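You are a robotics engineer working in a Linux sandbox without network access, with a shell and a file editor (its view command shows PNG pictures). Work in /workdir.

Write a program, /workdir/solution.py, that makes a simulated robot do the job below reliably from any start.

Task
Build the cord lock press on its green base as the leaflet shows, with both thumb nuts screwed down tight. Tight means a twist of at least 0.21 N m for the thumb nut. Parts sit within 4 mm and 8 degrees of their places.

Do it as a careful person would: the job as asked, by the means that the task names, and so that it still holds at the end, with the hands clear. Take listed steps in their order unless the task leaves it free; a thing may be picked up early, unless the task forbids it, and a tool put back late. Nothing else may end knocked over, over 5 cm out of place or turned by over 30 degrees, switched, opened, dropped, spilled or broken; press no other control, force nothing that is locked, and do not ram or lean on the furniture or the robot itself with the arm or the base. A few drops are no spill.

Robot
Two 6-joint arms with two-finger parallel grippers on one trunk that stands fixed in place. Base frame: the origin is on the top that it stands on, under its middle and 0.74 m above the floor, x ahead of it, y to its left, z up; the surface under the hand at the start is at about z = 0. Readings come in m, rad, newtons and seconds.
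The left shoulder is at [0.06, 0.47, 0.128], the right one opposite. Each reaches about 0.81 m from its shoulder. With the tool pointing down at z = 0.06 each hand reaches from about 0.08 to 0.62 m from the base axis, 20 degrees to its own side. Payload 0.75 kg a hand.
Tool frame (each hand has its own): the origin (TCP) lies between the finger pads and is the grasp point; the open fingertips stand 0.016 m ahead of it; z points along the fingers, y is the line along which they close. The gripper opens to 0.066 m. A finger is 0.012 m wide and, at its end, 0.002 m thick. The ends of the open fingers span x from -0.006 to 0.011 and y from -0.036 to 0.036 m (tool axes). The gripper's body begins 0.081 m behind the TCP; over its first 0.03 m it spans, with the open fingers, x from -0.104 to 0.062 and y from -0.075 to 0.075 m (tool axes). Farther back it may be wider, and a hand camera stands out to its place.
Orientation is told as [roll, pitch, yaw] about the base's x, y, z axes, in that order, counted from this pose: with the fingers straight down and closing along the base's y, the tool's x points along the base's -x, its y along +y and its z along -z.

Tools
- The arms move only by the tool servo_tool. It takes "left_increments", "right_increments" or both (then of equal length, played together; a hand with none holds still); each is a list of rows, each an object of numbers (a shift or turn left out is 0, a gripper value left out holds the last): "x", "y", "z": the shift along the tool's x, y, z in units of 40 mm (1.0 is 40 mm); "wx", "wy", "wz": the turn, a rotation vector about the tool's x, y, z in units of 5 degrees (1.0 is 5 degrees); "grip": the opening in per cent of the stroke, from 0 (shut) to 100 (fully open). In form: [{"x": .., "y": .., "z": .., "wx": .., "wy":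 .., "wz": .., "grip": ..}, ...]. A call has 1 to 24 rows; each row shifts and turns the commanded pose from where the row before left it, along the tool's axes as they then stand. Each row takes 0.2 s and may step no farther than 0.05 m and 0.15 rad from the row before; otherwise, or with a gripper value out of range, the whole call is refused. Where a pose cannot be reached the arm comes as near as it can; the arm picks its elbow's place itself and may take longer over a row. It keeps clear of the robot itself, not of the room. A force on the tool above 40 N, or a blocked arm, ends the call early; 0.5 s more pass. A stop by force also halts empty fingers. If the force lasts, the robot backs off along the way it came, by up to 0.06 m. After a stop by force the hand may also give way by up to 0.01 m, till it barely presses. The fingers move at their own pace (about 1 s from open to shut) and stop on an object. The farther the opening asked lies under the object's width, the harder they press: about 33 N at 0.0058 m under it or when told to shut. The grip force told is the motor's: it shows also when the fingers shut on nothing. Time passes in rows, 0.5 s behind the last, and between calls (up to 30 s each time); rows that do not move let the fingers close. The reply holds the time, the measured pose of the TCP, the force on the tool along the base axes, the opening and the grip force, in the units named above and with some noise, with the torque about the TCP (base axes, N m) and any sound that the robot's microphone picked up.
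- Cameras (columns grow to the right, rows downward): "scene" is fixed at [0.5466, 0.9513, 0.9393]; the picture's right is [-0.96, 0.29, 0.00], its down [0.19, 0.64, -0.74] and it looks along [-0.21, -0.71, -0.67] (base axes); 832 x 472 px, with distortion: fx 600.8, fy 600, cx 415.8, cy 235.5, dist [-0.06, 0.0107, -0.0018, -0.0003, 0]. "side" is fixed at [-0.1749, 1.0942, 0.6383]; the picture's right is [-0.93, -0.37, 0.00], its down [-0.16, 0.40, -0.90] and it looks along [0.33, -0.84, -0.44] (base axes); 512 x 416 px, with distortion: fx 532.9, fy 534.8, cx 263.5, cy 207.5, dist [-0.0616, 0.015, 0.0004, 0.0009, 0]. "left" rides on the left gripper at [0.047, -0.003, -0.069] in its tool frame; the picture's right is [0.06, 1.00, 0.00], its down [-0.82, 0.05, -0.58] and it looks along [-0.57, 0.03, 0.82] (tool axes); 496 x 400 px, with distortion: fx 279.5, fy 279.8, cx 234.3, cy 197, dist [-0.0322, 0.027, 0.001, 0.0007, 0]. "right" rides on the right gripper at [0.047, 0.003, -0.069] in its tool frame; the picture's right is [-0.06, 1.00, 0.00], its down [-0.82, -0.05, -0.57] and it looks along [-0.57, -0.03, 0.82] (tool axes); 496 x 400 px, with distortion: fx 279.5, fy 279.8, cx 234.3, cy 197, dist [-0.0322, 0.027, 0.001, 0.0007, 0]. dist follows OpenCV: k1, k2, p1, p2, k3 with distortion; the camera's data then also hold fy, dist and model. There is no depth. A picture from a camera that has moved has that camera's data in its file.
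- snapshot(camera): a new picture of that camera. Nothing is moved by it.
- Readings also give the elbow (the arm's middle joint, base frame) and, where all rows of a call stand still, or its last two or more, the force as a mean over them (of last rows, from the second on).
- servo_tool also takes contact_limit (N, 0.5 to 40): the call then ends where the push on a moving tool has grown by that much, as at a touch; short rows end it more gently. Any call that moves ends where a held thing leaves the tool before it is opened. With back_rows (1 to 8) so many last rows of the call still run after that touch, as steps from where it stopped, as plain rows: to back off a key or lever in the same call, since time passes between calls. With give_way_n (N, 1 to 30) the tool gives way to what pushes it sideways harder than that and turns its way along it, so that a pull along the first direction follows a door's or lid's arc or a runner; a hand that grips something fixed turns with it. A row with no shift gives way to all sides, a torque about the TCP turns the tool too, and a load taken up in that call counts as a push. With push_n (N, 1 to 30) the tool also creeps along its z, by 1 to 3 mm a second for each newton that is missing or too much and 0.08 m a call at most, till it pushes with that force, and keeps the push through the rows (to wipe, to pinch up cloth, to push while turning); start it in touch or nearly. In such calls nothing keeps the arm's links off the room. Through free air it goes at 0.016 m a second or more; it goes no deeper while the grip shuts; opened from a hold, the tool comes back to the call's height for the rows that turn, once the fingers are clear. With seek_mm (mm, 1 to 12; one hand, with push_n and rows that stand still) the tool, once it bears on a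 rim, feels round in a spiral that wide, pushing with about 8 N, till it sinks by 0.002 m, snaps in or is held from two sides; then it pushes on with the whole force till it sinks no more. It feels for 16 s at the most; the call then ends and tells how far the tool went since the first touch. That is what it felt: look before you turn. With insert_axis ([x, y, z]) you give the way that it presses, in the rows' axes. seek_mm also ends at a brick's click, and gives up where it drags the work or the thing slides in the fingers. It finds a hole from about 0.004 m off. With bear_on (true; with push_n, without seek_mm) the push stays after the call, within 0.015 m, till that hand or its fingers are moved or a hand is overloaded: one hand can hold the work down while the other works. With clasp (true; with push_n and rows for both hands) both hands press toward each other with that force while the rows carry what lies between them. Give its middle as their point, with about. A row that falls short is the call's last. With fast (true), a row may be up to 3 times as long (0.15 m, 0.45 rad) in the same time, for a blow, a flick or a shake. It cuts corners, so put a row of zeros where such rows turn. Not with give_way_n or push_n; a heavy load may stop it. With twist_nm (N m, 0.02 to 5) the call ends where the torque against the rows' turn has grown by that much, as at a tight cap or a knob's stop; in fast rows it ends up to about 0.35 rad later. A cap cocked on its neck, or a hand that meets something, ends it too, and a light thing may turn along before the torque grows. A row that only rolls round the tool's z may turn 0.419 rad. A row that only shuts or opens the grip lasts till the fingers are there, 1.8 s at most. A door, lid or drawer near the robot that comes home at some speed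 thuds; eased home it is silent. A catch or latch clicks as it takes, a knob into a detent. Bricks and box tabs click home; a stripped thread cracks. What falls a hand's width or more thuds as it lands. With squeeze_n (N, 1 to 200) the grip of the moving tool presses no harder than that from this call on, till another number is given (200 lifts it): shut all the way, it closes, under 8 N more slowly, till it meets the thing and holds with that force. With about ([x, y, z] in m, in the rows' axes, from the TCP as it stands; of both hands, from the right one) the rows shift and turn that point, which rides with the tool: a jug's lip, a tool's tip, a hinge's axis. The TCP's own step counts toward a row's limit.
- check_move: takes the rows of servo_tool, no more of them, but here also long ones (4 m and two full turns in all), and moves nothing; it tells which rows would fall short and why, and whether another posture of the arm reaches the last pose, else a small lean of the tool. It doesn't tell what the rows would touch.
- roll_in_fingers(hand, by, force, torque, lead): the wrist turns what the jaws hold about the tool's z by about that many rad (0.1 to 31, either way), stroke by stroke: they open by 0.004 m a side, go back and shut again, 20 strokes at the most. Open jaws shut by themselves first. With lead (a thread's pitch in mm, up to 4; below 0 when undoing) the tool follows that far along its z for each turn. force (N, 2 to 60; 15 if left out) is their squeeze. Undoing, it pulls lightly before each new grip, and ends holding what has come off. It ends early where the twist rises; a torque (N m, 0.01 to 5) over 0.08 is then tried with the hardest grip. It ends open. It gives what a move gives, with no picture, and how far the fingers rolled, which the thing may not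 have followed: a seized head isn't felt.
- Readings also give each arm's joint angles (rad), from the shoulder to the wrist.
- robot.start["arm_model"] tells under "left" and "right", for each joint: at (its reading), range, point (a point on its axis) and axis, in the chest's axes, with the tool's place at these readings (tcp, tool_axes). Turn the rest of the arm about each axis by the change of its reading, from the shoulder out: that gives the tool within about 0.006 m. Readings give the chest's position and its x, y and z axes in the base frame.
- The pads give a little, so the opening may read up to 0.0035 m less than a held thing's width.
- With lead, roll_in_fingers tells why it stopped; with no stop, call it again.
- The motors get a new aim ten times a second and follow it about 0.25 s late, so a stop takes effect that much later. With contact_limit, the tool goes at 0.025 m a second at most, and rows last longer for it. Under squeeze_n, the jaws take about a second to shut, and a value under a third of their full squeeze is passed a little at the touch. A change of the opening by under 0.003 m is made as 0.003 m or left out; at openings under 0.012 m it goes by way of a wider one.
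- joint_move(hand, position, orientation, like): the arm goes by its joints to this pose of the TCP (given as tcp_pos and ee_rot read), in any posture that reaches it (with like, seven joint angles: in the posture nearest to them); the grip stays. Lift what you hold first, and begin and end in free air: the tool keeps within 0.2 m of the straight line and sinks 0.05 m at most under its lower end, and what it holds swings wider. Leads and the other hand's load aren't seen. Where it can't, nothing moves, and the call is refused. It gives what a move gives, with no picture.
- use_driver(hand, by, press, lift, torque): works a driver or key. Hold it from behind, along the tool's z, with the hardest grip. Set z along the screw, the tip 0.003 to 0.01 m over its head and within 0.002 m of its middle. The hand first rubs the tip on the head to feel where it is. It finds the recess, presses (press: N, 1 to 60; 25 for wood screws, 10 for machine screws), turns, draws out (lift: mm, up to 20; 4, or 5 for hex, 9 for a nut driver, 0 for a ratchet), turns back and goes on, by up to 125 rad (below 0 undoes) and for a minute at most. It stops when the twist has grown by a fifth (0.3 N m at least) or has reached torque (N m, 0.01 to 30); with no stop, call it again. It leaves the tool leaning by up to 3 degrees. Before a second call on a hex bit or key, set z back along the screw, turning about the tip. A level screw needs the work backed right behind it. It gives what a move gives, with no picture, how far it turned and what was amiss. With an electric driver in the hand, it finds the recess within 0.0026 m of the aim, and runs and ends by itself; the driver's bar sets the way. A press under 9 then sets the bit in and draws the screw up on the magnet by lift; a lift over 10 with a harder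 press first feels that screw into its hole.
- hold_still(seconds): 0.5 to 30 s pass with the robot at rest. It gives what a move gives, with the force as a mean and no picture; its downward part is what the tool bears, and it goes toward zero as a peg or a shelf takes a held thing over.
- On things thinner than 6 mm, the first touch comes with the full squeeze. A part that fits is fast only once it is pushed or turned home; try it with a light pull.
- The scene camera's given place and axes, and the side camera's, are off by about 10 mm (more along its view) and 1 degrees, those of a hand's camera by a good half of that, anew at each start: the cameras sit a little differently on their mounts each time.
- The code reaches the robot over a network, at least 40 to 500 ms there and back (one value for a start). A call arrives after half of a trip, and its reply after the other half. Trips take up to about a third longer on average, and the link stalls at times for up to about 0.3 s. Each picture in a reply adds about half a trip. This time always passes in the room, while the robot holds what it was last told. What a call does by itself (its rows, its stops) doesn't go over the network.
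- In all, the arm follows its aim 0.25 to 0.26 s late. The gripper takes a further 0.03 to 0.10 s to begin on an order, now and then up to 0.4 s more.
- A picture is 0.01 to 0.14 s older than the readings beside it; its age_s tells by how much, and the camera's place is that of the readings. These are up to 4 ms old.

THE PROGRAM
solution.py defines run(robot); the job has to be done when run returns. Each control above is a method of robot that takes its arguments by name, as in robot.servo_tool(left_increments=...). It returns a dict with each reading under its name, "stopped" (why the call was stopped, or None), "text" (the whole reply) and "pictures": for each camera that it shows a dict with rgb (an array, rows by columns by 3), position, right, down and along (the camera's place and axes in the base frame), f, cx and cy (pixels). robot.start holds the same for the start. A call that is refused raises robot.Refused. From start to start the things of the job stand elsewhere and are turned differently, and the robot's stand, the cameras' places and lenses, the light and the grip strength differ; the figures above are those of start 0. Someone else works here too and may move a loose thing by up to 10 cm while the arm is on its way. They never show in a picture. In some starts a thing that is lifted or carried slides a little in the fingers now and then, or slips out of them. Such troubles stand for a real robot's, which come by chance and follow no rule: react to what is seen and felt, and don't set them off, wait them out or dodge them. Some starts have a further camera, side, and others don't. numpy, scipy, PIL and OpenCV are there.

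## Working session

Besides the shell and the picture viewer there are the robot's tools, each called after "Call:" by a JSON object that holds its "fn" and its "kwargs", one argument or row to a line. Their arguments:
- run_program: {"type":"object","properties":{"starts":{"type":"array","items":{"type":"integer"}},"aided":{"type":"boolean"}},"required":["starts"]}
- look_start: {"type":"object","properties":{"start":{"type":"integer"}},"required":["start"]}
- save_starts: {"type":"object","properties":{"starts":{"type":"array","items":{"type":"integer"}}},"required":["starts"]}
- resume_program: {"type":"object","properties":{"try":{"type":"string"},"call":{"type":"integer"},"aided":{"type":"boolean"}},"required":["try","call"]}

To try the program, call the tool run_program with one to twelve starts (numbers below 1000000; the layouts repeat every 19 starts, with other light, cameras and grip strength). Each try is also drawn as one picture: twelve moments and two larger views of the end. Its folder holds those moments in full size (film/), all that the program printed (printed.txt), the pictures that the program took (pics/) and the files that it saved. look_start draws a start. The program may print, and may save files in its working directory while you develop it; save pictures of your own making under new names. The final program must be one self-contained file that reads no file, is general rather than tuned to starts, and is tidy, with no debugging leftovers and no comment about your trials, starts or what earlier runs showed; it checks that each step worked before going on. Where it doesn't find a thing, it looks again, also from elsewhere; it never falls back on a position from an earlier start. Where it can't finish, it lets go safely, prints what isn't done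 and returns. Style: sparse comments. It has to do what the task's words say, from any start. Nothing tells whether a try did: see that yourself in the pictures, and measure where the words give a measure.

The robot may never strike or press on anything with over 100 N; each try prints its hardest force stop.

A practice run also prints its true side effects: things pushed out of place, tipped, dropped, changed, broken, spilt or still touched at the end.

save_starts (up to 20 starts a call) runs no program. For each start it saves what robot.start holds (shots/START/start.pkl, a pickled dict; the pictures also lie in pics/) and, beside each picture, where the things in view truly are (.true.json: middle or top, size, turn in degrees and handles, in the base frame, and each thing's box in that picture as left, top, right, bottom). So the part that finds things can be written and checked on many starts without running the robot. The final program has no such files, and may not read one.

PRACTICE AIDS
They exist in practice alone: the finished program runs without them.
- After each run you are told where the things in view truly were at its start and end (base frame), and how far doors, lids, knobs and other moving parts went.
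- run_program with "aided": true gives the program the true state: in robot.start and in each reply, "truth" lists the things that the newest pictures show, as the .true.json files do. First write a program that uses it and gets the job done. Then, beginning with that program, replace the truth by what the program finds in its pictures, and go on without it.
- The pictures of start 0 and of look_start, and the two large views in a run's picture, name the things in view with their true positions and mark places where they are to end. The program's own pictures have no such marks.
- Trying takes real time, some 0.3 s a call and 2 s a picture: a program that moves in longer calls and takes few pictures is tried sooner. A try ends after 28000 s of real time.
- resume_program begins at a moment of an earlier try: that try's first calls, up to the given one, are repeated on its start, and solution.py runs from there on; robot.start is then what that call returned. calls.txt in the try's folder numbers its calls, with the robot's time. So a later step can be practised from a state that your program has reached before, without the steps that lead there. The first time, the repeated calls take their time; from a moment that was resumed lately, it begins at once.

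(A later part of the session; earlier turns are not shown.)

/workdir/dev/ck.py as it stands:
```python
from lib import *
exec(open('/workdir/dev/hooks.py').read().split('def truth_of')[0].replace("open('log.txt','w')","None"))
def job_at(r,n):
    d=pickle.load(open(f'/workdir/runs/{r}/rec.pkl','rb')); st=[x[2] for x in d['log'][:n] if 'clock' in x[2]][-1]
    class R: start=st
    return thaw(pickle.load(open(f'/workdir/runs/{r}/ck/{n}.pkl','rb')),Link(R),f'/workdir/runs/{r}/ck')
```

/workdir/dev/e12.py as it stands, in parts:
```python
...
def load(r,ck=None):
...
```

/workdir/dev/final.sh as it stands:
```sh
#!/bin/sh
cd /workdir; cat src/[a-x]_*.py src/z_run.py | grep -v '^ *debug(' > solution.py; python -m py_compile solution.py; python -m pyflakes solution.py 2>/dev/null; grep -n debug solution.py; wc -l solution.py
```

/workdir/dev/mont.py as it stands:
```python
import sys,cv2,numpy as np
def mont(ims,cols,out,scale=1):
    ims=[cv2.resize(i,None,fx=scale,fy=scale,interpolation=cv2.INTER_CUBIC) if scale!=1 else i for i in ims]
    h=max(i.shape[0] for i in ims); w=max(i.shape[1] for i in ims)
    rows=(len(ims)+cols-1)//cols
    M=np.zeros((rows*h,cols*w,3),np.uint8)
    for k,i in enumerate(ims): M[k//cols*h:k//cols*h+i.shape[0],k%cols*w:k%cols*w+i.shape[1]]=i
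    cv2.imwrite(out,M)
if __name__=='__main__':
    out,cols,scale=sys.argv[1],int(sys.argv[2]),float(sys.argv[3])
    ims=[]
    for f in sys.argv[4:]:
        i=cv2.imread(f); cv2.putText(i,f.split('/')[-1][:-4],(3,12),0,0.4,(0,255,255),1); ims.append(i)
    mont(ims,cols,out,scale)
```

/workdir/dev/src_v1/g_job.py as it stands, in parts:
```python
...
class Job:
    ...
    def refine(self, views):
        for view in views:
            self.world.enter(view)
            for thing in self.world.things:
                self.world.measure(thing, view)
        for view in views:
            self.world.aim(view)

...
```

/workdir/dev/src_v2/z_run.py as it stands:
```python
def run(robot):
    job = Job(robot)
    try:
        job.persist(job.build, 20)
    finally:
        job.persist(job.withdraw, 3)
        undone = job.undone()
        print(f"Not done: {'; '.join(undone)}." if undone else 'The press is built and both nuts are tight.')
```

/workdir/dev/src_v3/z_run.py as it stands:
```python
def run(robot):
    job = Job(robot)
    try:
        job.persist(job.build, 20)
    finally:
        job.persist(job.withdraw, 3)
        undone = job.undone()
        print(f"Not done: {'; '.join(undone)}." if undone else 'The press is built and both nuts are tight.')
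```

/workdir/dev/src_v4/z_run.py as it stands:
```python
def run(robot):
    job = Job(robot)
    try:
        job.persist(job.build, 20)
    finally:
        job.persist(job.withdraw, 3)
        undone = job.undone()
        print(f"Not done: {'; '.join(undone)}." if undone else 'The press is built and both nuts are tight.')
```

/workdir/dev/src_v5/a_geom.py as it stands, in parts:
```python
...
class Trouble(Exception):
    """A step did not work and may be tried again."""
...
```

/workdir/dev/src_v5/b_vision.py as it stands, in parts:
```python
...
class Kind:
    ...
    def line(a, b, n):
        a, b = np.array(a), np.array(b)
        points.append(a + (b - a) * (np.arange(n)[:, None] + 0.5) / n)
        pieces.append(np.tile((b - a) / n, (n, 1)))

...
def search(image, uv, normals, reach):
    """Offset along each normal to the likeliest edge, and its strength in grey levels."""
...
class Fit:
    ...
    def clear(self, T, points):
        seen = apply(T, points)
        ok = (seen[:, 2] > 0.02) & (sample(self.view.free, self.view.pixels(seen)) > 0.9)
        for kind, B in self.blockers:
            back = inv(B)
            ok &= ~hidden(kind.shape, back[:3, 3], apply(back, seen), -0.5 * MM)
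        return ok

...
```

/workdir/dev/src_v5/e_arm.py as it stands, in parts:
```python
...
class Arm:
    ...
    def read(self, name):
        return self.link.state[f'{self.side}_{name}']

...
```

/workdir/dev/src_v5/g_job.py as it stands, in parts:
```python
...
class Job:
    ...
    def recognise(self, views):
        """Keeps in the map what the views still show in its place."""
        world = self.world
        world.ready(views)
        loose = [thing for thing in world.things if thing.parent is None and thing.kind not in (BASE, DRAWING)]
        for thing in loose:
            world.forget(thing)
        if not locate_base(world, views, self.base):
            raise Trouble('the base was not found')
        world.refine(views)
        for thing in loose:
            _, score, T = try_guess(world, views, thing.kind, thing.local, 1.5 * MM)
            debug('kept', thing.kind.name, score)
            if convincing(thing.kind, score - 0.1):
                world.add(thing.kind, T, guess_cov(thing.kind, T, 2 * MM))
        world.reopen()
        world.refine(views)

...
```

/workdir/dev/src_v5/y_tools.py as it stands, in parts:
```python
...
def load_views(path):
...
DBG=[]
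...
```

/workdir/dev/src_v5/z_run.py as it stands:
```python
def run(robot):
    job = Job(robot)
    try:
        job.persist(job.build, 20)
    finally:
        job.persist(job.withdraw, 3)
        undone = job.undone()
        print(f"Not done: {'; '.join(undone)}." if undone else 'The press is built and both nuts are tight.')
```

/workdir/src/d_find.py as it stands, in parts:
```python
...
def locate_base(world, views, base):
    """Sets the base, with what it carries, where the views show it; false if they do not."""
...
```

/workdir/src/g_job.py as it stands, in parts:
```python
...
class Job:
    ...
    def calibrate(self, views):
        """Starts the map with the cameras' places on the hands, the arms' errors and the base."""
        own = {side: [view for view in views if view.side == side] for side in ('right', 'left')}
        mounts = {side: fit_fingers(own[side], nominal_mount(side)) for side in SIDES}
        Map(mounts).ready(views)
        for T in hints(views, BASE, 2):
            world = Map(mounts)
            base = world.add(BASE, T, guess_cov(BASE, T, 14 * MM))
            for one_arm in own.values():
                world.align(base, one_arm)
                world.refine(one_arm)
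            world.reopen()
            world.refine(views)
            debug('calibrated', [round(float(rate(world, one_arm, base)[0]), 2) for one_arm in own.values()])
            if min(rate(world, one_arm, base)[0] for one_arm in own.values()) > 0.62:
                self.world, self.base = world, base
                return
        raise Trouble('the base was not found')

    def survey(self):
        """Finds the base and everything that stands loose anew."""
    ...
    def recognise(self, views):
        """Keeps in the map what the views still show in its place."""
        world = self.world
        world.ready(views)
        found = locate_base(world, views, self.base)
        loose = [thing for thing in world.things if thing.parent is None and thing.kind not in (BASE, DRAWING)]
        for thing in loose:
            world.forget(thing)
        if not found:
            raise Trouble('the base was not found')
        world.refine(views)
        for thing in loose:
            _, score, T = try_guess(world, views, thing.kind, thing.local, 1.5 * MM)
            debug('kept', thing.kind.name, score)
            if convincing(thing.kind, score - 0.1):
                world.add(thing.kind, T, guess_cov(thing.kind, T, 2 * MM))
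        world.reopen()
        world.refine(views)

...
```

```bash
cd /workdir; python - <<'E'
def sub(f,a,b):
    s=open(f).read(); assert s.count(a)==1,(f,a); open(f,'w').write(s.replace(a,b))
sub('src/g_job.py',"""        found = locate_base(world, views, self.base)
""","""        if not locate_base(world, views, self.base):
            raise Trouble('the base was not found')
""")
sub('src/g_job.py',"""        if not found:
            raise Trouble('the base was not found')
        world.refine(views)""","""        world.refine(views)""")
E
ls runs/025_start61/ck | tr '\n' ' '; cd dev; cat > e33.py <<'E'
from ck import *
r='025_start61'; job=job_at(r,639); V,_=load_views(f'/workdir/runs/{r}/rec.pkl')
for a,b in((639,681),(683,731)):
    W=[v for v in V if a<v.n<=b][-20:]; job.tour=lambda: (setattr(job,'tours',3),W)[1]; job.close_ups=lambda *a:[]; DBG.clear(); job.survey()
    print(len(W),[d for d in DBG if d[0] in('base','review','review empty')], sum(bool(s.part) for s in job.seats), job.base.local[:3,3])
E
export OMP_NUM_THREADS=1; timeout 500 python e33.py 2>&1 | sed 's/np.float64//g' | cut -c1-500
```

```text
112.pkl 144.pkl 204.pkl 237.pkl 275.pkl 313.pkl 356.pkl 392.pkl 42.pkl 435.pkl 477.pkl 514.pkl 544.pkl 579.pkl 639.pkl 683.pkl 731.pkl 775.pkl scenery.pk 20 [('base', [(0.86), (0.45), (0.55)]), ('review', 'punch', (0.9739376436285014), (70.43553599441613)), ('review', 'punch', (0.892835539645987), (49.778441426665445)), ('review', 'punch', (0.9770644279617653), (69.07646840226734))] 11 [ 0.14 -0.04  0.  ]
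20 [('base', [(0.84), (0.46), (0.37)]), ('review', 'punch', (0.9851308663331089), (76.71705195167426)), ('review', 'punch', (0.9425422349303431), (64.86226163477953)), ('review', 'punch', (0.9811673828211851), (78.0871905669497))] 11 [ 0.15 -0.04  0.  ]
```

```bash
cd /workdir; dev/final.sh; grep -n -E "open\(|pickle|truth|debug" solution.py | head; cp solution.py dev/final_v1.py
```

```text
2077 solution.py
683:    def reopen(self):
1570:            world.reopen()
1608:        world.reopen()
```

```bash
cd /workdir; sed -i 's/reopen(/unsettle(/' src/*.py; grep -l reopen dev/*.py | head; dev/final.sh; cp solution.py dev/final_v1.py
```

```text
dev/all.py
dev/e21.py
dev/final_v1.py
2077 solution.py
```

Call:
{"fn": "run_program", "kwargs": {
  "starts": [100,101,102,103,104,105,106,107]
}}

```text
start 100: the program ran to its end; ended at 1432 s after 892 calls; force stops 0; side effects: none; picture: runs/026_start100/film.png
truly, at the start (base frame, m): press base middle [0.243, -0.006, 0.067], turned 176.0 degrees; press nest middle [0.11, 0.118, 0.013], turned 148.0 degrees; brass punch middle [0.399, -0.284, 0.019], turned -111.0 degrees; press nest middle [0.462, 0.203, 0.013], turned 146.0 degrees; brass punch middle [0.297, -0.09, 0.019], turned -167.0 degrees; press nest middle [0.321, 0.136, 0.013], turned -77.0 degrees; brass punch middle [0.427, 0.001, 0.019], turned 0.0 degrees; stop collar middle [0.38, 0.055, 0.01], turned -54.0 degrees; return spring middle [0.272, 0.095, 0.023], turned 122.0 degrees; stop collar middle [0.459, 0.11, 0.01], turned 47.0 degrees; return spring middle [0.327, 0.229, 0.023], turned 24.0 degrees; punch plate middle [0.174, -0.188, 0.006], turned 81.0 degrees; palm bar middle [0.498, -0.179, 0.007], turned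 -98.0 degrees; thumb nut middle [0.304, -0.25, 0.007], turned 9.0 degrees; thumb nut middle [0.222, -0.315, 0.007], turned -22.0 degrees; punch holder middle [0.31, -0.17, 0.012], turned 0.0 degrees
truly, at the end (base frame, m): press base middle [0.244, -0.011, 0.067], turned 172.0 degrees; press nest middle [0.244, -0.011, 0.028], turned 4.0 degrees; brass punch middle [0.209, -0.005, 0.089], turned 60.0 degrees; press nest middle [0.209, -0.007, 0.028], turned 63.0 degrees; brass punch middle [0.28, -0.016, 0.089], turned -115.0 degrees; press nest middle [0.279, -0.016, 0.028], turned 82.0 degrees; brass punch middle [0.245, -0.011, 0.089], turned -81.0 degrees; stop collar middle [0.315, -0.02, 0.032], turned 89.0 degrees; return spring middle [0.316, -0.019, 0.064], turned 103.0 degrees; stop collar middle [0.173, -0.002, 0.032], turned 132.0 degrees; return spring middle [0.172, -0.002, 0.064], turned -165.0 degrees; punch plate middle [0.245, -0.01, 0.092], turned -7.0 degrees; palm bar middle [0.244, -0.01, 0.115], turned 173.0 degrees; thumb nut middle [0.173, -0.001, 0.129], turned -99.0 degrees; thumb nut middle [0.316, -0.02, 0.128], turned 142.0 degrees; large housing middle [0.245, 0.405, 0.018], turned -106.0 degrees
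The press is built and both nuts are tight.

start 101: the program ran to its end; ended at 1769 s after 1146 calls; force stops 0; side effects: none; picture: runs/026_start101/film.png
truly, at the start (base frame, m): press base middle [0.346, -0.038, 0.067], turned -86.0 degrees; press nest middle [0.139, 0.192, 0.013], turned 53.0 degrees; brass punch middle [0.227, -0.128, 0.019], turned -12.0 degrees; press nest middle [0.22, 0.089, 0.013], turned -164.0 degrees; brass punch middle [0.594, -0.249, 0.019], turned 68.0 degrees; press nest middle [0.353, 0.183, 0.013], turned 84.0 degrees; brass punch middle [0.288, -0.239, 0.019], turned -25.0 degrees; stop collar middle [0.437, 0.174, 0.01], turned -47.0 degrees; return spring middle [0.435, 0.014, 0.023], turned -22.0 degrees; stop collar middle [0.373, 0.1, 0.01], turned 145.0 degrees; return spring middle [0.272, 0.266, 0.023], turned 170.0 degrees; punch plate middle [0.189, -0.006, 0.006], turned 15.0 degrees; palm bar middle [0.445, -0.135, 0.007], turned -100.0 degrees; thumb nut middle [0.2, -0.192, 0.007], turned -23.0 degrees; thumb nut middle [0.34, -0.348, 0.007], turned -19.0 degrees; punch holder middle [0.31, -0.17, 0.012], turned 0.0 degrees
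truly, at the end (base frame, m): press base middle [0.346, -0.038, 0.067], turned -86.0 degrees; press nest middle [0.349, -0.074, 0.028], turned 162.0 degrees; brass punch middle [0.344, -0.002, 0.089], turned -39.0 degrees; press nest middle [0.347, -0.038, 0.028], turned 110.0 degrees; brass punch middle [0.347, -0.038, 0.089], turned 149.0 degrees; press nest middle [0.344, -0.002, 0.028], turned 133.0 degrees; brass punch middle [0.349, -0.075, 0.089], turned -111.0 degrees; stop collar middle [0.352, -0.11, 0.032], turned -41.0 degrees; return spring middle [0.352, -0.108, 0.064], turned -152.0 degrees; stop collar middle [0.341, 0.034, 0.032], turned 59.0 degrees; return spring middle [0.34, 0.035, 0.064], turned -170.0 degrees; punch plate middle [0.347, -0.038, 0.092], turned 94.0 degrees; palm bar middle [0.347, -0.038, 0.115], turned -86.0 degrees; thumb nut middle [0.341, 0.034, 0.129], turned 139.0 degrees; thumb nut middle [0.351, -0.11, 0.128], turned -179.0 degrees; large housing middle [0.245, 0.405, 0.018], turned -106.0 degrees
Setback: the base is not where it was.
Setback: the collar is not where it was.
Setback: the collar does not sit in its place.
The press is built and both nuts are tight.

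start 102: the program ran to its end; ended at 1434 s after 997 calls; force stops 0; side effects: none; picture: runs/026_start102/film.png
truly, at the start (base frame, m): press base middle [0.345, -0.079, 0.067], turned -101.0 degrees; press nest middle [0.39, 0.063, 0.013], turned 29.0 degrees; brass punch middle [0.167, -0.153, 0.019], turned 82.0 degrees; press nest middle [0.492, 0.022, 0.013], turned 170.0 degrees; brass punch middle [0.392, -0.43, 0.019], turned 74.0 degrees; press nest middle [0.212, -0.086, 0.013], turned -28.0 degrees; brass punch middle [0.399, -0.219, 0.019], turned 68.0 degrees; stop collar middle [0.073, -0.04, 0.01], turned -131.0 degrees; return spring middle [0.443, 0.062, 0.023], turned -124.0 degrees; stop collar middle [0.475, 0.12, 0.01], turned 121.0 degrees; return spring middle [0.507, -0.214, 0.023], turned -112.0 degrees; punch plate middle [0.246, 0.042, 0.006], turned 89.0 degrees; palm bar middle [0.447, -0.1, 0.007], turned -93.0 degrees; thumb nut middle [0.445, -0.306, 0.007], turned -60.0 degrees; thumb nut middle [0.261, -0.384, 0.007], turned -34.0 degrees; punch holder middle [0.31, -0.27, 0.012], turned 0.0 degrees
truly, at the end (base frame, m): press base middle [0.318, -0.059, 0.067], turned -114.0 degrees; press nest middle [0.303, -0.092, 0.028], turned -39.0 degrees; brass punch middle [0.332, -0.026, 0.089], turned 163.0 degrees; press nest middle [0.333, -0.026, 0.028], turned 161.0 degrees; brass punch middle [0.303, -0.093, 0.089], turned 165.0 degrees; press nest middle [0.318, -0.059, 0.028], turned -168.0 degrees; stop collar middle [0.289, -0.125, 0.032], turned 144.0 degrees; return spring middle [0.348, 0.005, 0.064], turned -136.0 degrees; stop collar middle [0.347, 0.007, 0.032], turned 66.0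 degrees; return spring middle [0.289, -0.126, 0.064], turned 134.0 degrees; punch plate middle [0.318, -0.06, 0.092], turned 66.0 degrees; palm bar middle [0.318, -0.059, 0.115], turned 66.0 degrees; thumb nut middle [0.289, -0.125, 0.128], turned 100.0 degrees; thumb nut middle [0.347, 0.007, 0.129], turned -35.0 degrees; large housing middle [0.26, 0.39, 0.018], turned -85.0 degrees; large housing middle [0.245, 0.305, 0.018], turned -106.0 degrees
Setback: the nest is not where it was.
Setback: the right arm stopped in row 14 (right hand): the held thing left the tool; the commanded pose is now the measured one.
The press is built and both nuts are tight.

start 103: the program ran to its end; ended at 1271 s after 880 calls; force stops 0; side effects: none; picture: runs/026_start103/film.png
truly, at the start (base frame, m): press base middle [0.332, -0.018, 0.067], turned -88.0 degrees; press nest middle [0.254, 0.103, 0.013], turned -112.0 degrees; brass punch middle [0.155, 0.005, 0.019], turned 31.0 degrees; press nest middle [0.423, 0.157, 0.013], turned -52.0 degrees; brass punch middle [0.094, -0.149, 0.019], turned 96.0 degrees; press nest middle [0.175, 0.173, 0.013], turned -119.0 degrees; brass punch middle [0.378, -0.233, 0.019], turned -75.0 degrees; stop collar middle [0.381, 0.224, 0.01], turned -142.0 degrees; return spring middle [0.451, 0.252, 0.023], turned -104.0 degrees; stop collar middle [0.267, 0.196, 0.01], turned -6.0 degrees; return spring middle [0.433, 0.31, 0.023], turned 92.0 degrees; punch plate middle [0.23, -0.022, 0.006], turned -88.0 degrees; palm bar middle [0.459, -0.075, 0.007], turned 80.0 degrees; thumb nut middle [0.262, -0.264, 0.007], turned 137.0 degrees; thumb nut middle [0.42, -0.351, 0.007], turned 115.0 degrees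; punch holder middle [0.31, -0.17, 0.012], turned 0.0 degrees
truly, at the end (base frame, m): press base middle [0.332, -0.018, 0.067], turned -88.0 degrees; press nest middle [0.33, 0.018, 0.028], turned -49.0 degrees; brass punch middle [0.331, 0.019, 0.089], turned 93.0 degrees; press nest middle [0.334, -0.053, 0.028], turned 10.0 degrees; brass punch middle [0.333, -0.017, 0.089], turned -172.0 degrees; press nest middle [0.332, -0.018, 0.028], turned -71.0 degrees; brass punch middle [0.334, -0.053, 0.089], turned 123.0 degrees; stop collar middle [0.33, 0.054, 0.032], turned 130.0 degrees; return spring middle [0.328, 0.055, 0.064], turned -110.0 degrees; stop collar middle [0.335, -0.09, 0.032], turned 109.0 degrees; return spring middle [0.334, -0.09, 0.064], turned 38.0 degrees; punch plate middle [0.332, -0.017, 0.092], turned 92.0 degrees; palm bar middle [0.333, -0.017, 0.115], turned 92.0 degrees; thumb nut middle [0.335, -0.09, 0.128], turned 14.0 degrees; thumb nut middle [0.329, 0.054, 0.129], turned 180.0 degrees; large housing middle [0.245, 0.405, 0.018], turned -106.0 degrees
The press is built and both nuts are tight.

start 104: the program ran to its end; ended at 1324 s after 863 calls; force stops 0; side effects: none; picture: runs/026_start104/film.png
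truly, at the start (base frame, m): press base middle [0.31, -0.026, 0.067], turned 86.0 degrees; press nest middle [0.442, 0.165, 0.013], turned -94.0 degrees; brass punch middle [0.344, -0.395, 0.019], turned 168.0 degrees; press nest middle [0.416, 0.039, 0.013], turned 65.0 degrees; brass punch middle [0.174, -0.057, 0.019], turned 120.0 degrees; press nest middle [0.358, 0.203, 0.013], turned -61.0 degrees; brass punch middle [0.427, -0.233, 0.019], turned 131.0 degrees; stop collar middle [0.224, -0.08, 0.01], turned -49.0 degrees; return spring middle [0.213, 0.117, 0.023], turned 24.0 degrees; stop collar middle [0.23, -0.152, 0.01], turned -85.0 degrees; return spring middle [0.373, 0.141, 0.023], turned 5.0 degrees; punch plate middle [0.102, 0.018, 0.006], turned 78.0 degrees; palm bar middle [0.441, -0.113, 0.007], turned -77.0 degrees; thumb nut middle [0.255, -0.331, 0.007], turned -173.0 degrees; thumb nut middle [0.147, -0.17, 0.007], turned 65.0 degrees; punch holder middle [0.26, -0.22, 0.012], turned 0.0 degrees
truly, at the end (base frame, m): press base middle [0.311, -0.024, 0.067], turned 88.0 degrees; press nest middle [0.31, -0.06, 0.028], turned 174.0 degrees; brass punch middle [0.311, -0.025, 0.089], turned 14.0 degrees; press nest middle [0.313, 0.011, 0.028], turned 77.0 degrees; brass punch middle [0.312, 0.012, 0.089], turned -155.0 degrees; press nest middle [0.311, -0.024, 0.028], turned -94.0 degrees; brass punch middle [0.309, -0.061, 0.089], turned 9.0 degrees; stop collar middle [0.314, 0.048, 0.032], turned -112.0 degrees; return spring middle [0.314, 0.049, 0.064], turned 109.0 degrees; stop collar middle [0.308, -0.096, 0.032], turned 17.0 degrees; return spring middle [0.308, -0.098, 0.064], turned 20.0 degrees; punch plate middle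 [0.311, -0.025, 0.092], turned 87.0 degrees; palm bar middle [0.311, -0.025, 0.115], turned 87.0 degrees; thumb nut middle [0.314, 0.048, 0.129], turned -148.0 degrees; thumb nut middle [0.308, -0.096, 0.129], turned -130.0 degrees; large housing middle [0.21, 0.44, 0.018], turned -85.0 degrees
The press is built and both nuts are tight.

start 105: the program ran to its end; ended at 1646 s after 1076 calls; force stops 0; side effects: none; picture: runs/026_start105/film.png
truly, at the start (base frame, m): press base middle [0.148, -0.133, 0.067], turned -79.0 degrees; press nest middle [0.138, 0.114, 0.013], turned 112.0 degrees; brass punch middle [0.303, -0.177, 0.019], turned -11.0 degrees; press nest middle [0.244, 0.093, 0.013], turned -166.0 degrees; brass punch middle [0.192, -0.276, 0.019], turned -92.0 degrees; press nest middle [0.253, -0.023, 0.013], turned 176.0 degrees; brass punch middle [0.463, -0.171, 0.019], turned -48.0 degrees; stop collar middle [0.404, -0.154, 0.01], turned 81.0 degrees; return spring middle [0.463, 0.158, 0.023], turned 117.0 degrees; stop collar middle [0.186, 0.009, 0.01], turned 4.0 degrees; return spring middle [0.421, 0.102, 0.023], turned -138.0 degrees; punch plate middle [0.334, 0.106, 0.006], turned 102.0 degrees; palm bar middle [0.459, -0.034, 0.007], turned -91.0 degrees; thumb nut middle [0.395, -0.404, 0.007], turned 34.0 degrees; thumb nut middle [0.506, -0.391, 0.007], turned 63.0 degrees; punch holder middle [0.31, -0.27, 0.012], turned 0.0 degrees
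truly, at the end (base frame, m): press base middle [0.148, -0.132, 0.067], turned -80.0 degrees; press nest middle [0.142, -0.097, 0.028], turned 168.0 degrees; brass punch middle [0.142, -0.096, 0.089], turned 105.0 degrees; press nest middle [0.155, -0.167, 0.028], turned 116.0 degrees; brass punch middle [0.148, -0.132, 0.089], turned 52.0 degrees; press nest middle [0.149, -0.132, 0.028], turned -143.0 degrees; brass punch middle [0.155, -0.167, 0.089], turned -125.0 degrees; stop collar middle [0.161, -0.204, 0.032], turned -126.0 degrees; return spring middle [0.161, -0.205, 0.064], turned -174.0 degrees; stop collar middle [0.135, -0.061, 0.032], turned 60.0 degrees; return spring middle [0.135, -0.06, 0.064], turned -102.0 degrees; punch plate middle [0.148, -0.132, 0.092], turned 100.0 degrees; palm bar middle [0.148, -0.133, 0.115], turned 100.0 degrees; thumb nut middle [0.135, -0.062, 0.129], turned 157.0 degrees; thumb nut middle [0.161, -0.203, 0.128], turned -70.0 degrees; large housing middle [0.26, 0.39, 0.018], turned -85.0 degrees
Setback: the collar does not sit in its place.
Setback: the nut is not where it was.
The press is built and both nuts are tight.

start 106: the program ran to its end; ended at 1288 s after 897 calls; force stops 0; side effects: none; picture: runs/026_start106/film.png
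truly, at the start (base frame, m): press base middle [0.355, -0.107, 0.067], turned -100.0 degrees; press nest middle [0.209, -0.182, 0.013], turned 17.0 degrees; brass punch middle [0.27, -0.349, 0.019], turned 104.0 degrees; press nest middle [0.114, 0.036, 0.013], turned 10.0 degrees; brass punch middle [0.403, -0.378, 0.019], turned 12.0 degrees; press nest middle [0.24, 0.091, 0.013], turned -83.0 degrees; brass punch middle [0.455, 0.014, 0.019], turned -87.0 degrees; stop collar middle [0.464, 0.095, 0.01], turned 88.0 degrees; return spring middle [0.186, 0.112, 0.023], turned 24.0 degrees; stop collar middle [0.327, 0.065, 0.01], turned -123.0 degrees; return spring middle [0.439, -0.325, 0.023], turned -3.0 degrees; punch plate middle [0.161, -0.088, 0.006], turned -174.0 degrees; palm bar middle [0.472, -0.132, 0.007], turned 74.0 degrees; thumb nut middle [0.353, -0.4, 0.007], turned 164.0 degrees; thumb nut middle [0.473, -0.265, 0.007], turned -51.0 degrees; punch holder middle [0.31, -0.27, 0.012], turned 0.0 degrees
truly, at the end (base frame, m): press base middle [0.351, -0.106, 0.067], turned -97.0 degrees; press nest middle [0.347, -0.141, 0.028], turned 115.0 degrees; brass punch middle [0.354, -0.069, 0.089], turned 127.0 degrees; press nest middle [0.35, -0.106, 0.028], turned 78.0 degrees; brass punch middle [0.347, -0.141, 0.089], turned -129.0 degrees; press nest middle [0.355, -0.071, 0.028], turned -119.0 degrees; brass punch middle [0.351, -0.105, 0.089], turned 146.0 degrees; stop collar middle [0.359, -0.034, 0.032], turned 66.0 degrees; return spring middle [0.36, -0.033, 0.064], turned 76.0 degrees; stop collar middle [0.342, -0.178, 0.032], turned -40.0 degrees; return spring middle [0.341, -0.179, 0.064], turned -164.0 degrees; punch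 plate middle [0.351, -0.106, 0.092], turned -96.0 degrees; palm bar middle [0.351, -0.106, 0.115], turned 84.0 degrees; thumb nut middle [0.342, -0.178, 0.128], turned -92.0 degrees; thumb nut middle [0.359, -0.035, 0.129], turned 81.0 degrees; large housing middle [0.26, 0.39, 0.018], turned -85.0 degrees
The press is built and both nuts are tight.

start 107: the program ran to its end; ended at 1390 s after 920 calls; force stops 0; side effects: none; picture: runs/026_start107/film.png
truly, at the start (base frame, m): press base middle [0.34, 0.024, 0.067], turned -95.0 degrees; press nest middle [0.392, 0.253, 0.013], turned 174.0 degrees; brass punch middle [0.191, -0.129, 0.019], turned -87.0 degrees; press nest middle [0.248, 0.014, 0.013], turned -90.0 degrees; brass punch middle [0.427, -0.034, 0.019], turned -31.0 degrees; press nest middle [0.393, 0.321, 0.013], turned -93.0 degrees; brass punch middle [0.203, -0.062, 0.019], turned 92.0 degrees; stop collar middle [0.202, 0.305, 0.01], turned -31.0 degrees; return spring middle [0.496, 0.244, 0.023], turned 143.0 degrees; stop collar middle [0.339, 0.226, 0.01], turned -48.0 degrees; return spring middle [0.481, -0.109, 0.023], turned -5.0 degrees; punch plate middle [0.156, 0.159, 0.006], turned -142.0 degrees; palm bar middle [0.483, 0.01, 0.007], turned -86.0 degrees; thumb nut middle [0.452, -0.198, 0.007], turned -77.0 degrees; thumb nut middle [0.131, -0.074, 0.007], turned 40.0 degrees; punch holder middle [0.31, -0.12, 0.012], turned 0.0 degrees
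truly, at the end (base frame, m): press base middle [0.34, 0.024, 0.067], turned -95.0 degrees; press nest middle [0.336, -0.012, 0.028], turned 63.0 degrees; brass punch middle [0.343, 0.06, 0.089], turned -106.0 degrees; press nest middle [0.34, 0.024, 0.028], turned 40.0 degrees; brass punch middle [0.34, 0.024, 0.089], turned -53.0 degrees; press nest middle [0.343, 0.059, 0.028], turned 37.0 degrees; brass punch middle [0.337, -0.012, 0.089], turned -2.0 degrees; stop collar middle [0.333, -0.047, 0.032], turned 174.0 degrees; return spring middle [0.346, 0.096, 0.064], turned -163.0 degrees; stop collar middle [0.347, 0.096, 0.032], turned 20.0 degrees; return spring middle [0.333, -0.049, 0.064], turned -10.0 degrees; punch plate middle [0.34, 0.024, 0.092], turned -95.0 degrees; palm bar middle [0.34, 0.024, 0.115], turned -95.0 degrees; thumb nut middle [0.333, -0.048, 0.128], turned 133.0 degrees; thumb nut middle [0.347, 0.095, 0.129], turned 69.0 degrees; large housing middle [0.245, 0.455, 0.018], turned -106.0 degrees
Setback: the nest is not where it was.
The press is built and both nuts are tight.
```

View /workdir/runs/026_start102/film.png

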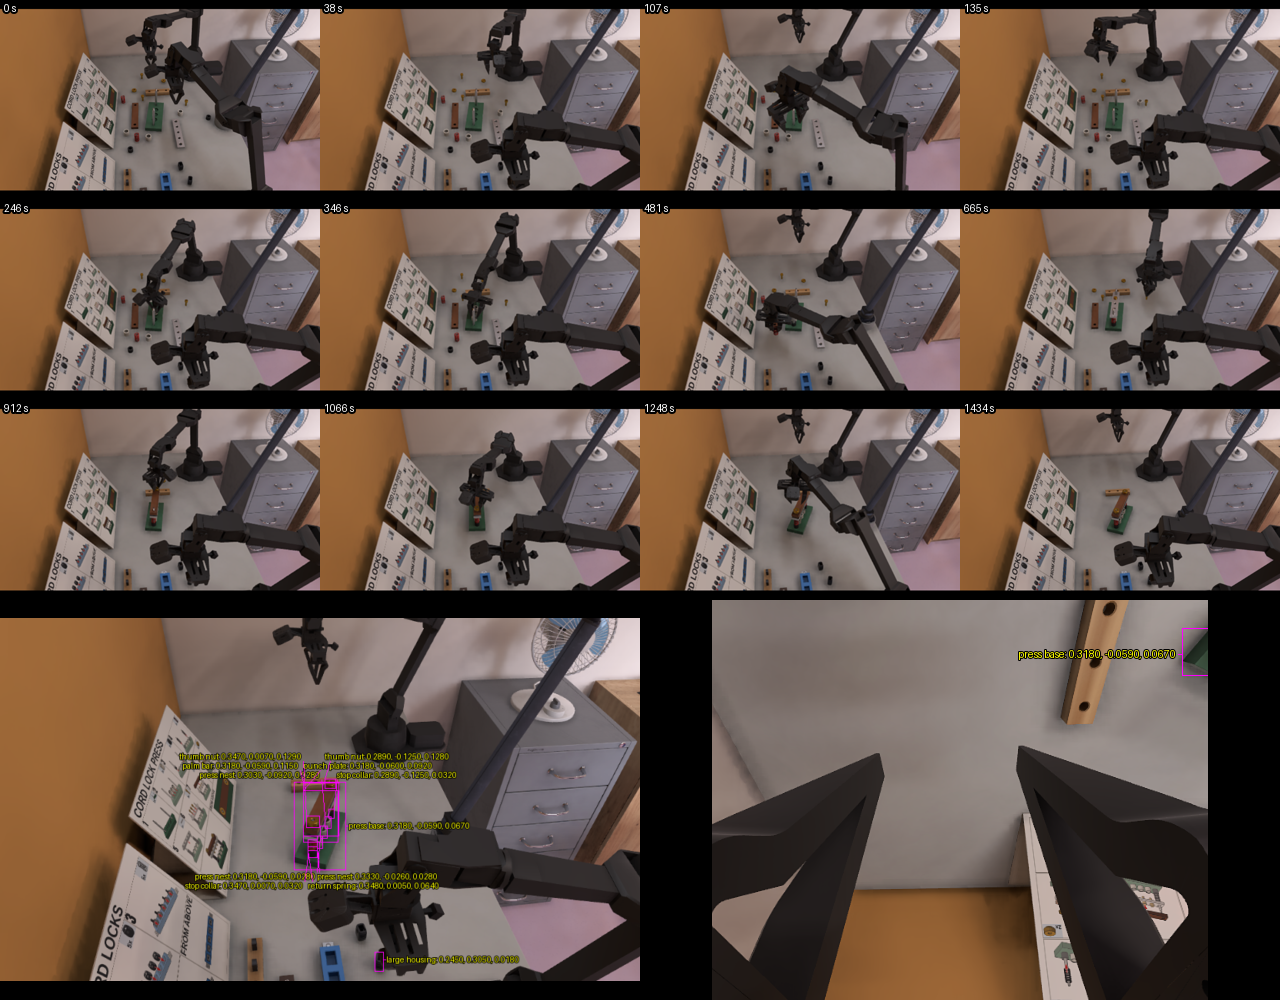

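```bash
cd /workdir; ls runs/026_start102 runs/026_start102/film; head -5 runs/026_start102/calls.txt | cut -c1-300; grep -n -i "stop" runs/026_start102/calls.txt | cut -c1-200 | head -20; cat dev/calls.py
```

```text
runs/026_start102:
calls.txt
film
film.png
pics
printed.txt
solution.py

runs/026_start102/film:
00_0s.png
01_38s.png
02_107s.png
03_135s.png
04_246s.png
05_346s.png
06_481s.png
07_665s.png
08_912s.png
09_1066s.png
10_1248s.png
11_1434s.png
1 2.2 s servo_tool
2 3.9 s servo_tool
3 4.0 s snapshot
4 5.7 s servo_tool
5 5.7 s snapshot
import sys,pickle,numpy as np
np.set_printoptions(precision=1,suppress=True,linewidth=200)
run,a,b=sys.argv[1],int(sys.argv[2]),int(sys.argv[3])
d=pickle.load(open(f'/workdir/runs/{run}/rec.pkl','rb'))
for n,(name,kw,r) in enumerate(d['log'],1):
    if a<=n<=b:
        if name=='snapshot': print(n,'snap',[(t['name'][-4:],t['centre'],t['yaw']) for t in r.get('truth',[]) if t['name']=='press base']); continue
        s='left' if 'left_increments' in kw else 'right'; rows=kw[s+'_increments']
        tot=np.array([sum(x[k] for x in rows)*f for k,f in zip(('x','y','z','wx','wy','wz'),(40,40,40,5,5,5))])
        print(n,s[0],len(rows),tot,rows[0].get('grip') and round(rows[0]['grip']),'tcp',np.array(r[s+'_tcp_pos'])*1e3,'q',np.round(np.delete(r[s+'_joint angles'],2)*1e3).astype(int),'F',r[s+'_contact_force'],'w',r[s+'_width'],r['stopped'] or '')
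```

```bash
cd /workdir; python - <<'E'
import cv2,glob,numpy as np
fs=sorted(glob.glob('runs/026_start102/film/*.png'))
ims=[cv2.imread(f) for f in fs]; print(ims[0].shape)
h,w=ims[0].shape[:2]; s=w/320
out=[]
for i in (0,6,7,8,9,10,11,11):
    c=cv2.resize(ims[i][int(70*s):int(140*s),int(130*s):int(190*s)],(300,350),interpolation=cv2.INTER_CUBIC)
    for x in range(0,300,50): cv2.line(c,(x,290),(x,350),(0,255,255),1)
    cv2.putText(c,fs[i].split('/')[-1],(3,15),0,.5,(255,255,255),1); out.append(c)
cv2.imwrite('/tmp/m.png',np.vstack([np.hstack(out[:4]),np.hstack(out[4:])]))
E
ls runs/026_start102/pics | tail -4; cat runs/026_start102/pics/$(ls runs/026_start102/pics | grep json | tail -1) | head -c 600
```

```text
(400, 640, 3)
986_left.json
986_left.png
995_left.json
995_left.png
{"position": [0.3398, -0.0405, 0.2081], "right": [-0.9919, 0.1249, 0.02], "down": [0.1159, 0.8342, 0.5393], "along": [0.0507, 0.5372, -0.842], "f": 279.5, "cx": 234.3, "cy": 197.0, "fy": 279.8, "dist": [-0.0322, 0.027, 0.001, 0.0007, 0], "model": "radial", "age_s": 0.021}
```

View /tmp/m.png

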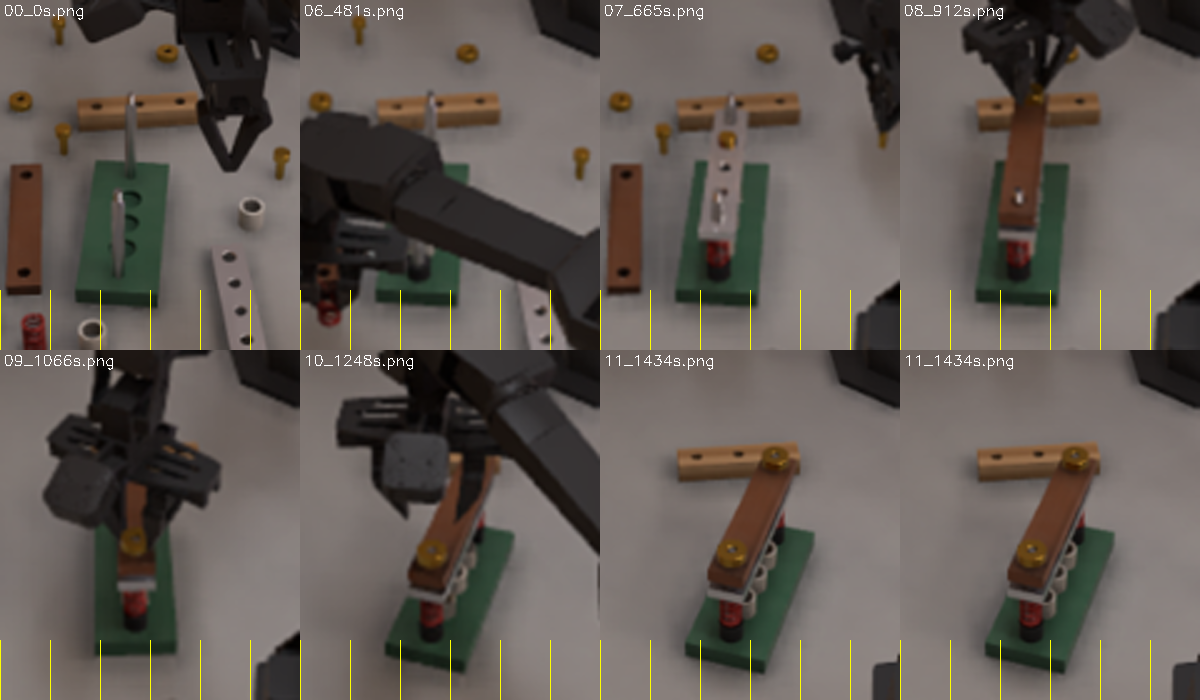

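```bash
cd /workdir; cat dev/nuts.py | head -30; python - <<'E'
import re,glob,numpy as np
for f in sorted(glob.glob('runs/02[235]_*/log.txt')):
    L=open(f).read().split('\n'); first=next((i for i,l in enumerate(L) if '] stroke' in l),None)
    if first is None: continue
    P=[(i,[float(x) for x in m.groups()]) for i,l in enumerate(L) for m in [re.search(r'base=\w+ \[[^\]]*\] \S+ T\[([-\d.]+), ([-\d.]+), [-\d.]+\] ([-\d.]+)',l)] if m]
    a=[p for i,p in P if i<first][-1]; B=np.array([p for i,p in P if i>first]); d=np.hypot(*(B[:,:2]-a[:2]).T)*1e3
    print(f[5:16],'%.0f mm %.0f deg'%(d[-1],(B[-1,2]-a[2]+180)%360-180),'n',len(B),end=' | ')
E
```

```text
import sys,re
for r in sys.argv[1:]:
    print('==',r); out=''; tw=[]; lines=[]
    for l in open(f'/workdir/runs/{r}/log.txt'):
        w=l.split()
        if len(w)<2: continue
        if w[1]=='twist': tw.append(f'{float(w[2])*100:.0f}'); op=w[3]; continue
        if tw: out+=f' tw[{" ".join(tw)}|{float(op)*1e3:.1f}]'; tw=[]
        if w[1]=='stroke': out+=f' s{float(w[2]):.1f}/{float(w[3])*100:.0f}'
        if w[1]=='backed': out+=' back'
        if w[1]=='stop': out+=' LEFT' if 'left the tool' in l else ' stop'
        if w[1]=='route' and out.strip(): lines.append(out[-260:]); out=''
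        if w[1]=='TROUBLE' and 'nut' in l: out+=' TROUBLE'
        if w[1]=='look' and 'hand' not in l:
            m=re.search(r'nut=\S+ \[ *(\S+) +(\S+) +([\d.]+) *\] T\[(.*?)\] (\S+)',l)
            if m and float(m[4].split(',')[2])>.1: out+=f' {w[0] if not out else ""}z{float(m[3]):.1f}@{float(m[5]):.0f}'
    print(*(lines+[out])[-5:],sep='\n')
022_start34 0 mm 0 deg n 29 | 022_start35 1 mm 0 deg n 29 | 022_start36 20 mm 5 deg n 32 | 022_start37 1 mm 0 deg n 29 | 022_start38 0 mm 0 deg n 28 | 022_start39 0 mm 1 deg n 28 | 023_start40 1 mm 0 deg n 28 | 023_start41 2 mm 2 deg n 29 | 023_start42 1 mm -1 deg n 30 | 023_start43 2 mm -1 deg n 30 | 023_start44 0 mm 0 deg n 30 | 023_start45 6 mm 5 deg n 30 | 023_start46 0 mm 0 deg n 29 | 023_start47 1 mm 1 deg n 29 | 025_start59 0 mm 0 deg n 28 | 025_start62 2 mm -1 deg n 28 | 025_start67 2 mm -1 deg n 32 | 025_start68 5 mm 3 deg n 28 | 025_start70 3 mm 0 deg n 29 | 025_start71 4 mm 1 deg n 29 | 
```

```bash
cd /workdir; python - <<'E'
import re
for r in ('022_start36','023_start45'):
  L=open(f'runs/{r}/log.txt').read().split('\n'); first=next(i for i,l in enumerate(L) if '] stroke' in l); print(r); last=None
  for l in L[first-6:]:
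    m=re.search(r'base=\w+ \[([^\]]*)\] (\S+) T\[([-\d.]+), ([-\d.]+), [-\d.]+\] ([-\d.]+)',l)
    if m:
        n=re.search(r'nut=\w+ \[([^\]]*)\]',l); cur=m.groups()[2:]
        print(l.split()[0],'B',*cur,'est',' '.join(m[1].split()[:2]),m[2],'nutz',n and n[1].split()[-1]) if cur!=last else None; last=cur
    elif r=='022_start36' and re.search('] (stroke|backed|TROUBLE|stop|route)',l): print('    ',l[:70])
E
```

```text
022_start36
[505] B 0.289 -0.071 -91.0 est 287.44 -71.82 -91.0 nutz 129.19
     [510] stroke 4.8 0.1401 0.017 0.1289
     [517] stroke 4.8 0.0489 0.0893 0.1279
     [524] stroke 4.8 0.1114 0.0305 0.1268
     [535] stroke 4.8 0.0672 0.0787 0.1258
     [545] stroke 4.8 0.0844 0.1002 0.1247
     [554] stroke 4.8 0.1189 0.071 0.1237
     [560] route right 3 0.0
     [573] route right 1 0.0
     [577] route right 3 0.0
     [604] stroke 4.8 0.1107 0.0391 0.1287
     [611] stroke 4.8 0.1628 0.0808 0.1278
[614] B 0.283 -0.071 -88.0 est 282.3 -70.5 -89.6 nutz 127.43
     [620] stroke 4.8 0.074 0.0386 0.1271
     [630] stroke 4.8 0.0816 0.0609 0.1255
     [644] stroke 4.8 0.1072 0.0688 0.1242
     [652] stroke 4.8 0.0975 0.0505 0.1235
     [658] route right 1 0.0
     [660] route left 1 0.0
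     [675] stroke 4.8 0.1069 0.0903 0.1231
     [687] stroke 4.8 0.1046 0.0225 0.1221
     [696] stop stopped in row 24 (left hand): the held thing left the tool
     [696] stroke 4.7559 -0.0909 0.0622 0.1212
[699] B 0.303 -0.083 -85.0 est 281.07 -71.31 -88.2 nutz 120.63
     [699] TROUBLE the nut is not between the fingers
     [702] route left 1 0.0
     [704] route left 1 0.0
     [706] route left 1 0.0
     [708] route left 1 0.0
     [710] route left 1 0.0
     [712] route left 1 0.0
     [714] route left 1 0.0
     [716] route left 1 0.0
     [718] route left 1 0.0
     [720] route left 1 0.0
     [722] route left 1 0.0
     [723] route right 1 0.0
     [725] route right 1 0.0
     [727] route right 1 0.0
     [729] route right 1 0.0
     [731] route right 1 0.0
     [733] route right 1 0.0
     [735] route right 1 0.0
     [737] route right 1 0.0
     [739] route right 1 0.0
     [741] route right 1 0.0
     [743] route right 1 0.0
     [744] route left 1 0.0
[746] B 0.304 -0.084 -86.0 est 303.88 -85.08 -86.1 nutz 121.74
     [757] stop stopped in row 3 (left hand): the torque grew by the amount
     [757] stroke 0.1071 -0.2763 0.3487 0.1208
     [769] backed
     [772] route left 1 0.0
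     [773] route right 1 0.0
     [788] stroke 4.8 0.1417 0.0701 0.1226
     [795] stop stopped in row 22 (right hand): the torque grew by the amou
     [795] stroke 2.0351 -0.1283 0.0601 0.1216
     [820] route right 1 0.0
     [821] route left 1 0.0
     [837] stop stopped in row 3 (left hand): the torque grew by the amount
     [837] stroke 0.0541 -0.3379 0.0724 0.1205
     [851] route left 1 0.0
     [852] route right 1 0.0
     [875] route right 1 0.0
023_start45
[515] B 0.345 -0.079 -101.0 est 343.55 -78.82 -100.4 nutz 129.2
[614] B 0.343 -0.079 -100.0 est 343.01 -79.06 -100.5 nutz 128.37
[643] B 0.342 -0.078 -99.0 est 341.78 -79.51 -99.1 nutz 125.08
[664] B 0.341 -0.078 -98.0 est 340.79 -78.32 -98.4 nutz 123.22
[686] B 0.34 -0.078 -97.0 est 340.75 -78.2 -97.5 nutz 121.93
[707] B 0.339 -0.077 -96.0 est 337.29 -77.44 -96.4 nutz 119.99
```

```bash
cd /workdir; python - <<'E'
import json,glob,numpy as np
np.set_printoptions(precision=1,suppress=True)
T={int(l.split()[0]):l.split()[1] for l in open('runs/026_start102/calls.txt')}
for f in sorted(glob.glob('runs/026_start102/pics/*.json')):
    n=int(f.split('/')[-1].split('_')[0])
    if n and float(T[n])>880:
        d=json.load(open(f)); R=np.array([d['right'],d['down'],d['along']]).T; s=1 if 'right' in f else -1
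        M=np.array([(-0.06*s,0.9982,0),(-0.8168,-0.049*s,-0.5748),(-0.5738,-0.0344*s,0.8183)]).T
        A=R@M.T; p=np.array(d['position'])-A@(0.047,0.0028*s,-0.0688)
        print(n,f.split('_')[-1][0],T[n],p*1e3,'yaw %.0f'%np.degrees(np.arctan2(-A[1,0],-A[0,0])),end=' | ')
E
```

```text
Traceback (most recent call last):
  File "<stdin>", line 6, in <module>
KeyError: 1005
```

```bash
cd /workdir; tail -3 runs/026_start102/calls.txt; ls runs/026_start102/pics | sort -n | grep png | tail -5 | tr '\n' ' '; ls runs/026_start102/pics | sort -n | grep png | head -12 | tr '\n' ' '; python - <<'E'
import json,glob,numpy as np
np.set_printoptions(precision=0,suppress=True)
F=sorted(glob.glob('runs/026_start102/pics/*.json'),key=lambda f:int(f.split('/')[-1].split('_')[0]))
print(len(F))
for f in F[-46:]:
    n=int(f.split('/')[-1].split('_')[0])
    d=json.load(open(f)); R=np.array([d['right'],d['down'],d['along']]).T; s=1 if 'right' in f else -1
    M=np.array([(-0.06*s,0.9982,0),(-0.8168,-0.049*s,-0.5748),(-0.5738,-0.0344*s,0.8183)]).T
    A=R@M.T; p=np.array(d['position'])-A@(0.047,0.0028*s,-0.0688)
    print(n,f.split('_')[-1][0],p*1e3,'%.0f'%np.degrees(np.arctan2(-A[1,0],-A[0,0])),end=' | ')
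E
```

```text
995 1427.6 s servo_tool
996 1433.0 s servo_tool
997 1433.8 s servo_tool
986_left.png 995_left.png 1005_left.png 1022_right.png 1029_right.png 000_left.png 000_right.png 000_scene.png 000_side.png 003_left.png 006_left.png 008_left.png 010_left.png 013_left.png 015_left.png 018_left.png 020_left.png 198
720 r [358.  -9. 161.] 8 | 732 r [357.  -9. 152.] 8 | 736 r [354. -10. 152.] -166 | 744 r [356.  -9. 152.] -167 | 754 r [358.  -7. 149.] -167 | 766 r [358.  -7. 155.] -166 | 778 r [354. -11. 150.] -166 | 789 r [347. -11. 146.] -166 | 801 r [340.  -9. 148.] -165 | 806 r [342.  -7. 182.] -164 | 813 r [337.  -6. 144.] -164 | 826 r [340. -11. 149.] -165 | 840 r [338.  -7. 145.] -165 | 852 r [337.  -6. 146.] 121 | 865 l [325. 131. 278.] 17 | 867 l [392.  70. 238.] -3 | 869 l [387. 187. 253.] -53 | 871 l [274. 101. 246.] -77 | 873 l [244.  96. 250.] -122 | 876 l [271. 230. 249.] -132 | 878 l [193. 134. 272.] -8 | 880 l [277. 268. 273.] 42 | 882 l [391. 300. 261.] 22 | 884 l [356. 380. 269.] -38 | 887 r [ 324. -142.  288.] -12 | 889 r [394. -77. 244.] 8 | 891 r [ 386. -193.  259.] 58 | 893 r [ 279. -105.  249.] 82 | 895 r [245. -98. 251.] 127 | 897 r [ 269. -231.  249.] 137 | 899 r [ 193. -138.  273.] 14 | 901 r [ 273. -272.  274.] -36 | 903 r [ 389. -304.  263.] -17 | 905 r [ 355. -380.  273.] 43 | 909 l [346.   6. 188.] 79 | 916 l [344.   3. 142.] 80 | 924 l [344.   7. 142.] 6 | 935 r [ 286. -127.  193.] -168 | 942 r [ 287. -125.  145.] -168 | 954 r [ 287. -123.  141.] -168 | 967 r [ 280. -120.  143.] -167 | 986 l [342.   5. 198.] 79 | 995 l [344.   3. 137.] 79 | 1005 l [345.   5. 145.] 80 | 1022 r [ 287. -126.  194.] -168 | 1029 r [ 285. -125.  142.] -168 | 
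```

```bash
cd /workdir; P=runs/026_start102/pics; python dev/mont.py /tmp/m.png 4 0.62 $P/732_right.png $P/766_right.png $P/789_right.png $P/813_right.png $P/826_right.png $P/840_right.png $P/852_right.png $P/887_right.png; sed -n '795,835p' runs/026_start102/calls.txt | awk '{printf "%s:%s:%s ",$1,$2,substr($4,1,2)}'
```

```text
795:1138.1:se 796:1138.9:se 797:1140.1:se 798:1144.7:se 799:1148.1:se 800:1149.3:se 801:1150.3:se 802:1150.3:sn 803:1151.3:se 804:1152.1:se 805:1152.9:se 806:1154.1:se 807:1158.0:se 808:1159.0:se 809:1160.4:se 810:1161.8:se 811:1163.3:se 812:1168.8:se 813:1170.3:se 814:1172.9:se 815:1173.0:sn 816:1174.7:se 817:1174.7:sn 818:1177.2:se 819:1177.3:sn 820:1179.3:se 821:1179.4:sn 822:1181.9:se 823:1182.0:sn 824:1183.9:se 825:1183.9:sn 826:1188.4:se 827:1188.5:sn 828:1190.9:se 829:1191.0:sn 830:1192.8:se 831:1192.9:sn 832:1195.7:se 833:1195.8:sn 834:1198.1:se 835:1200.7:se 
```

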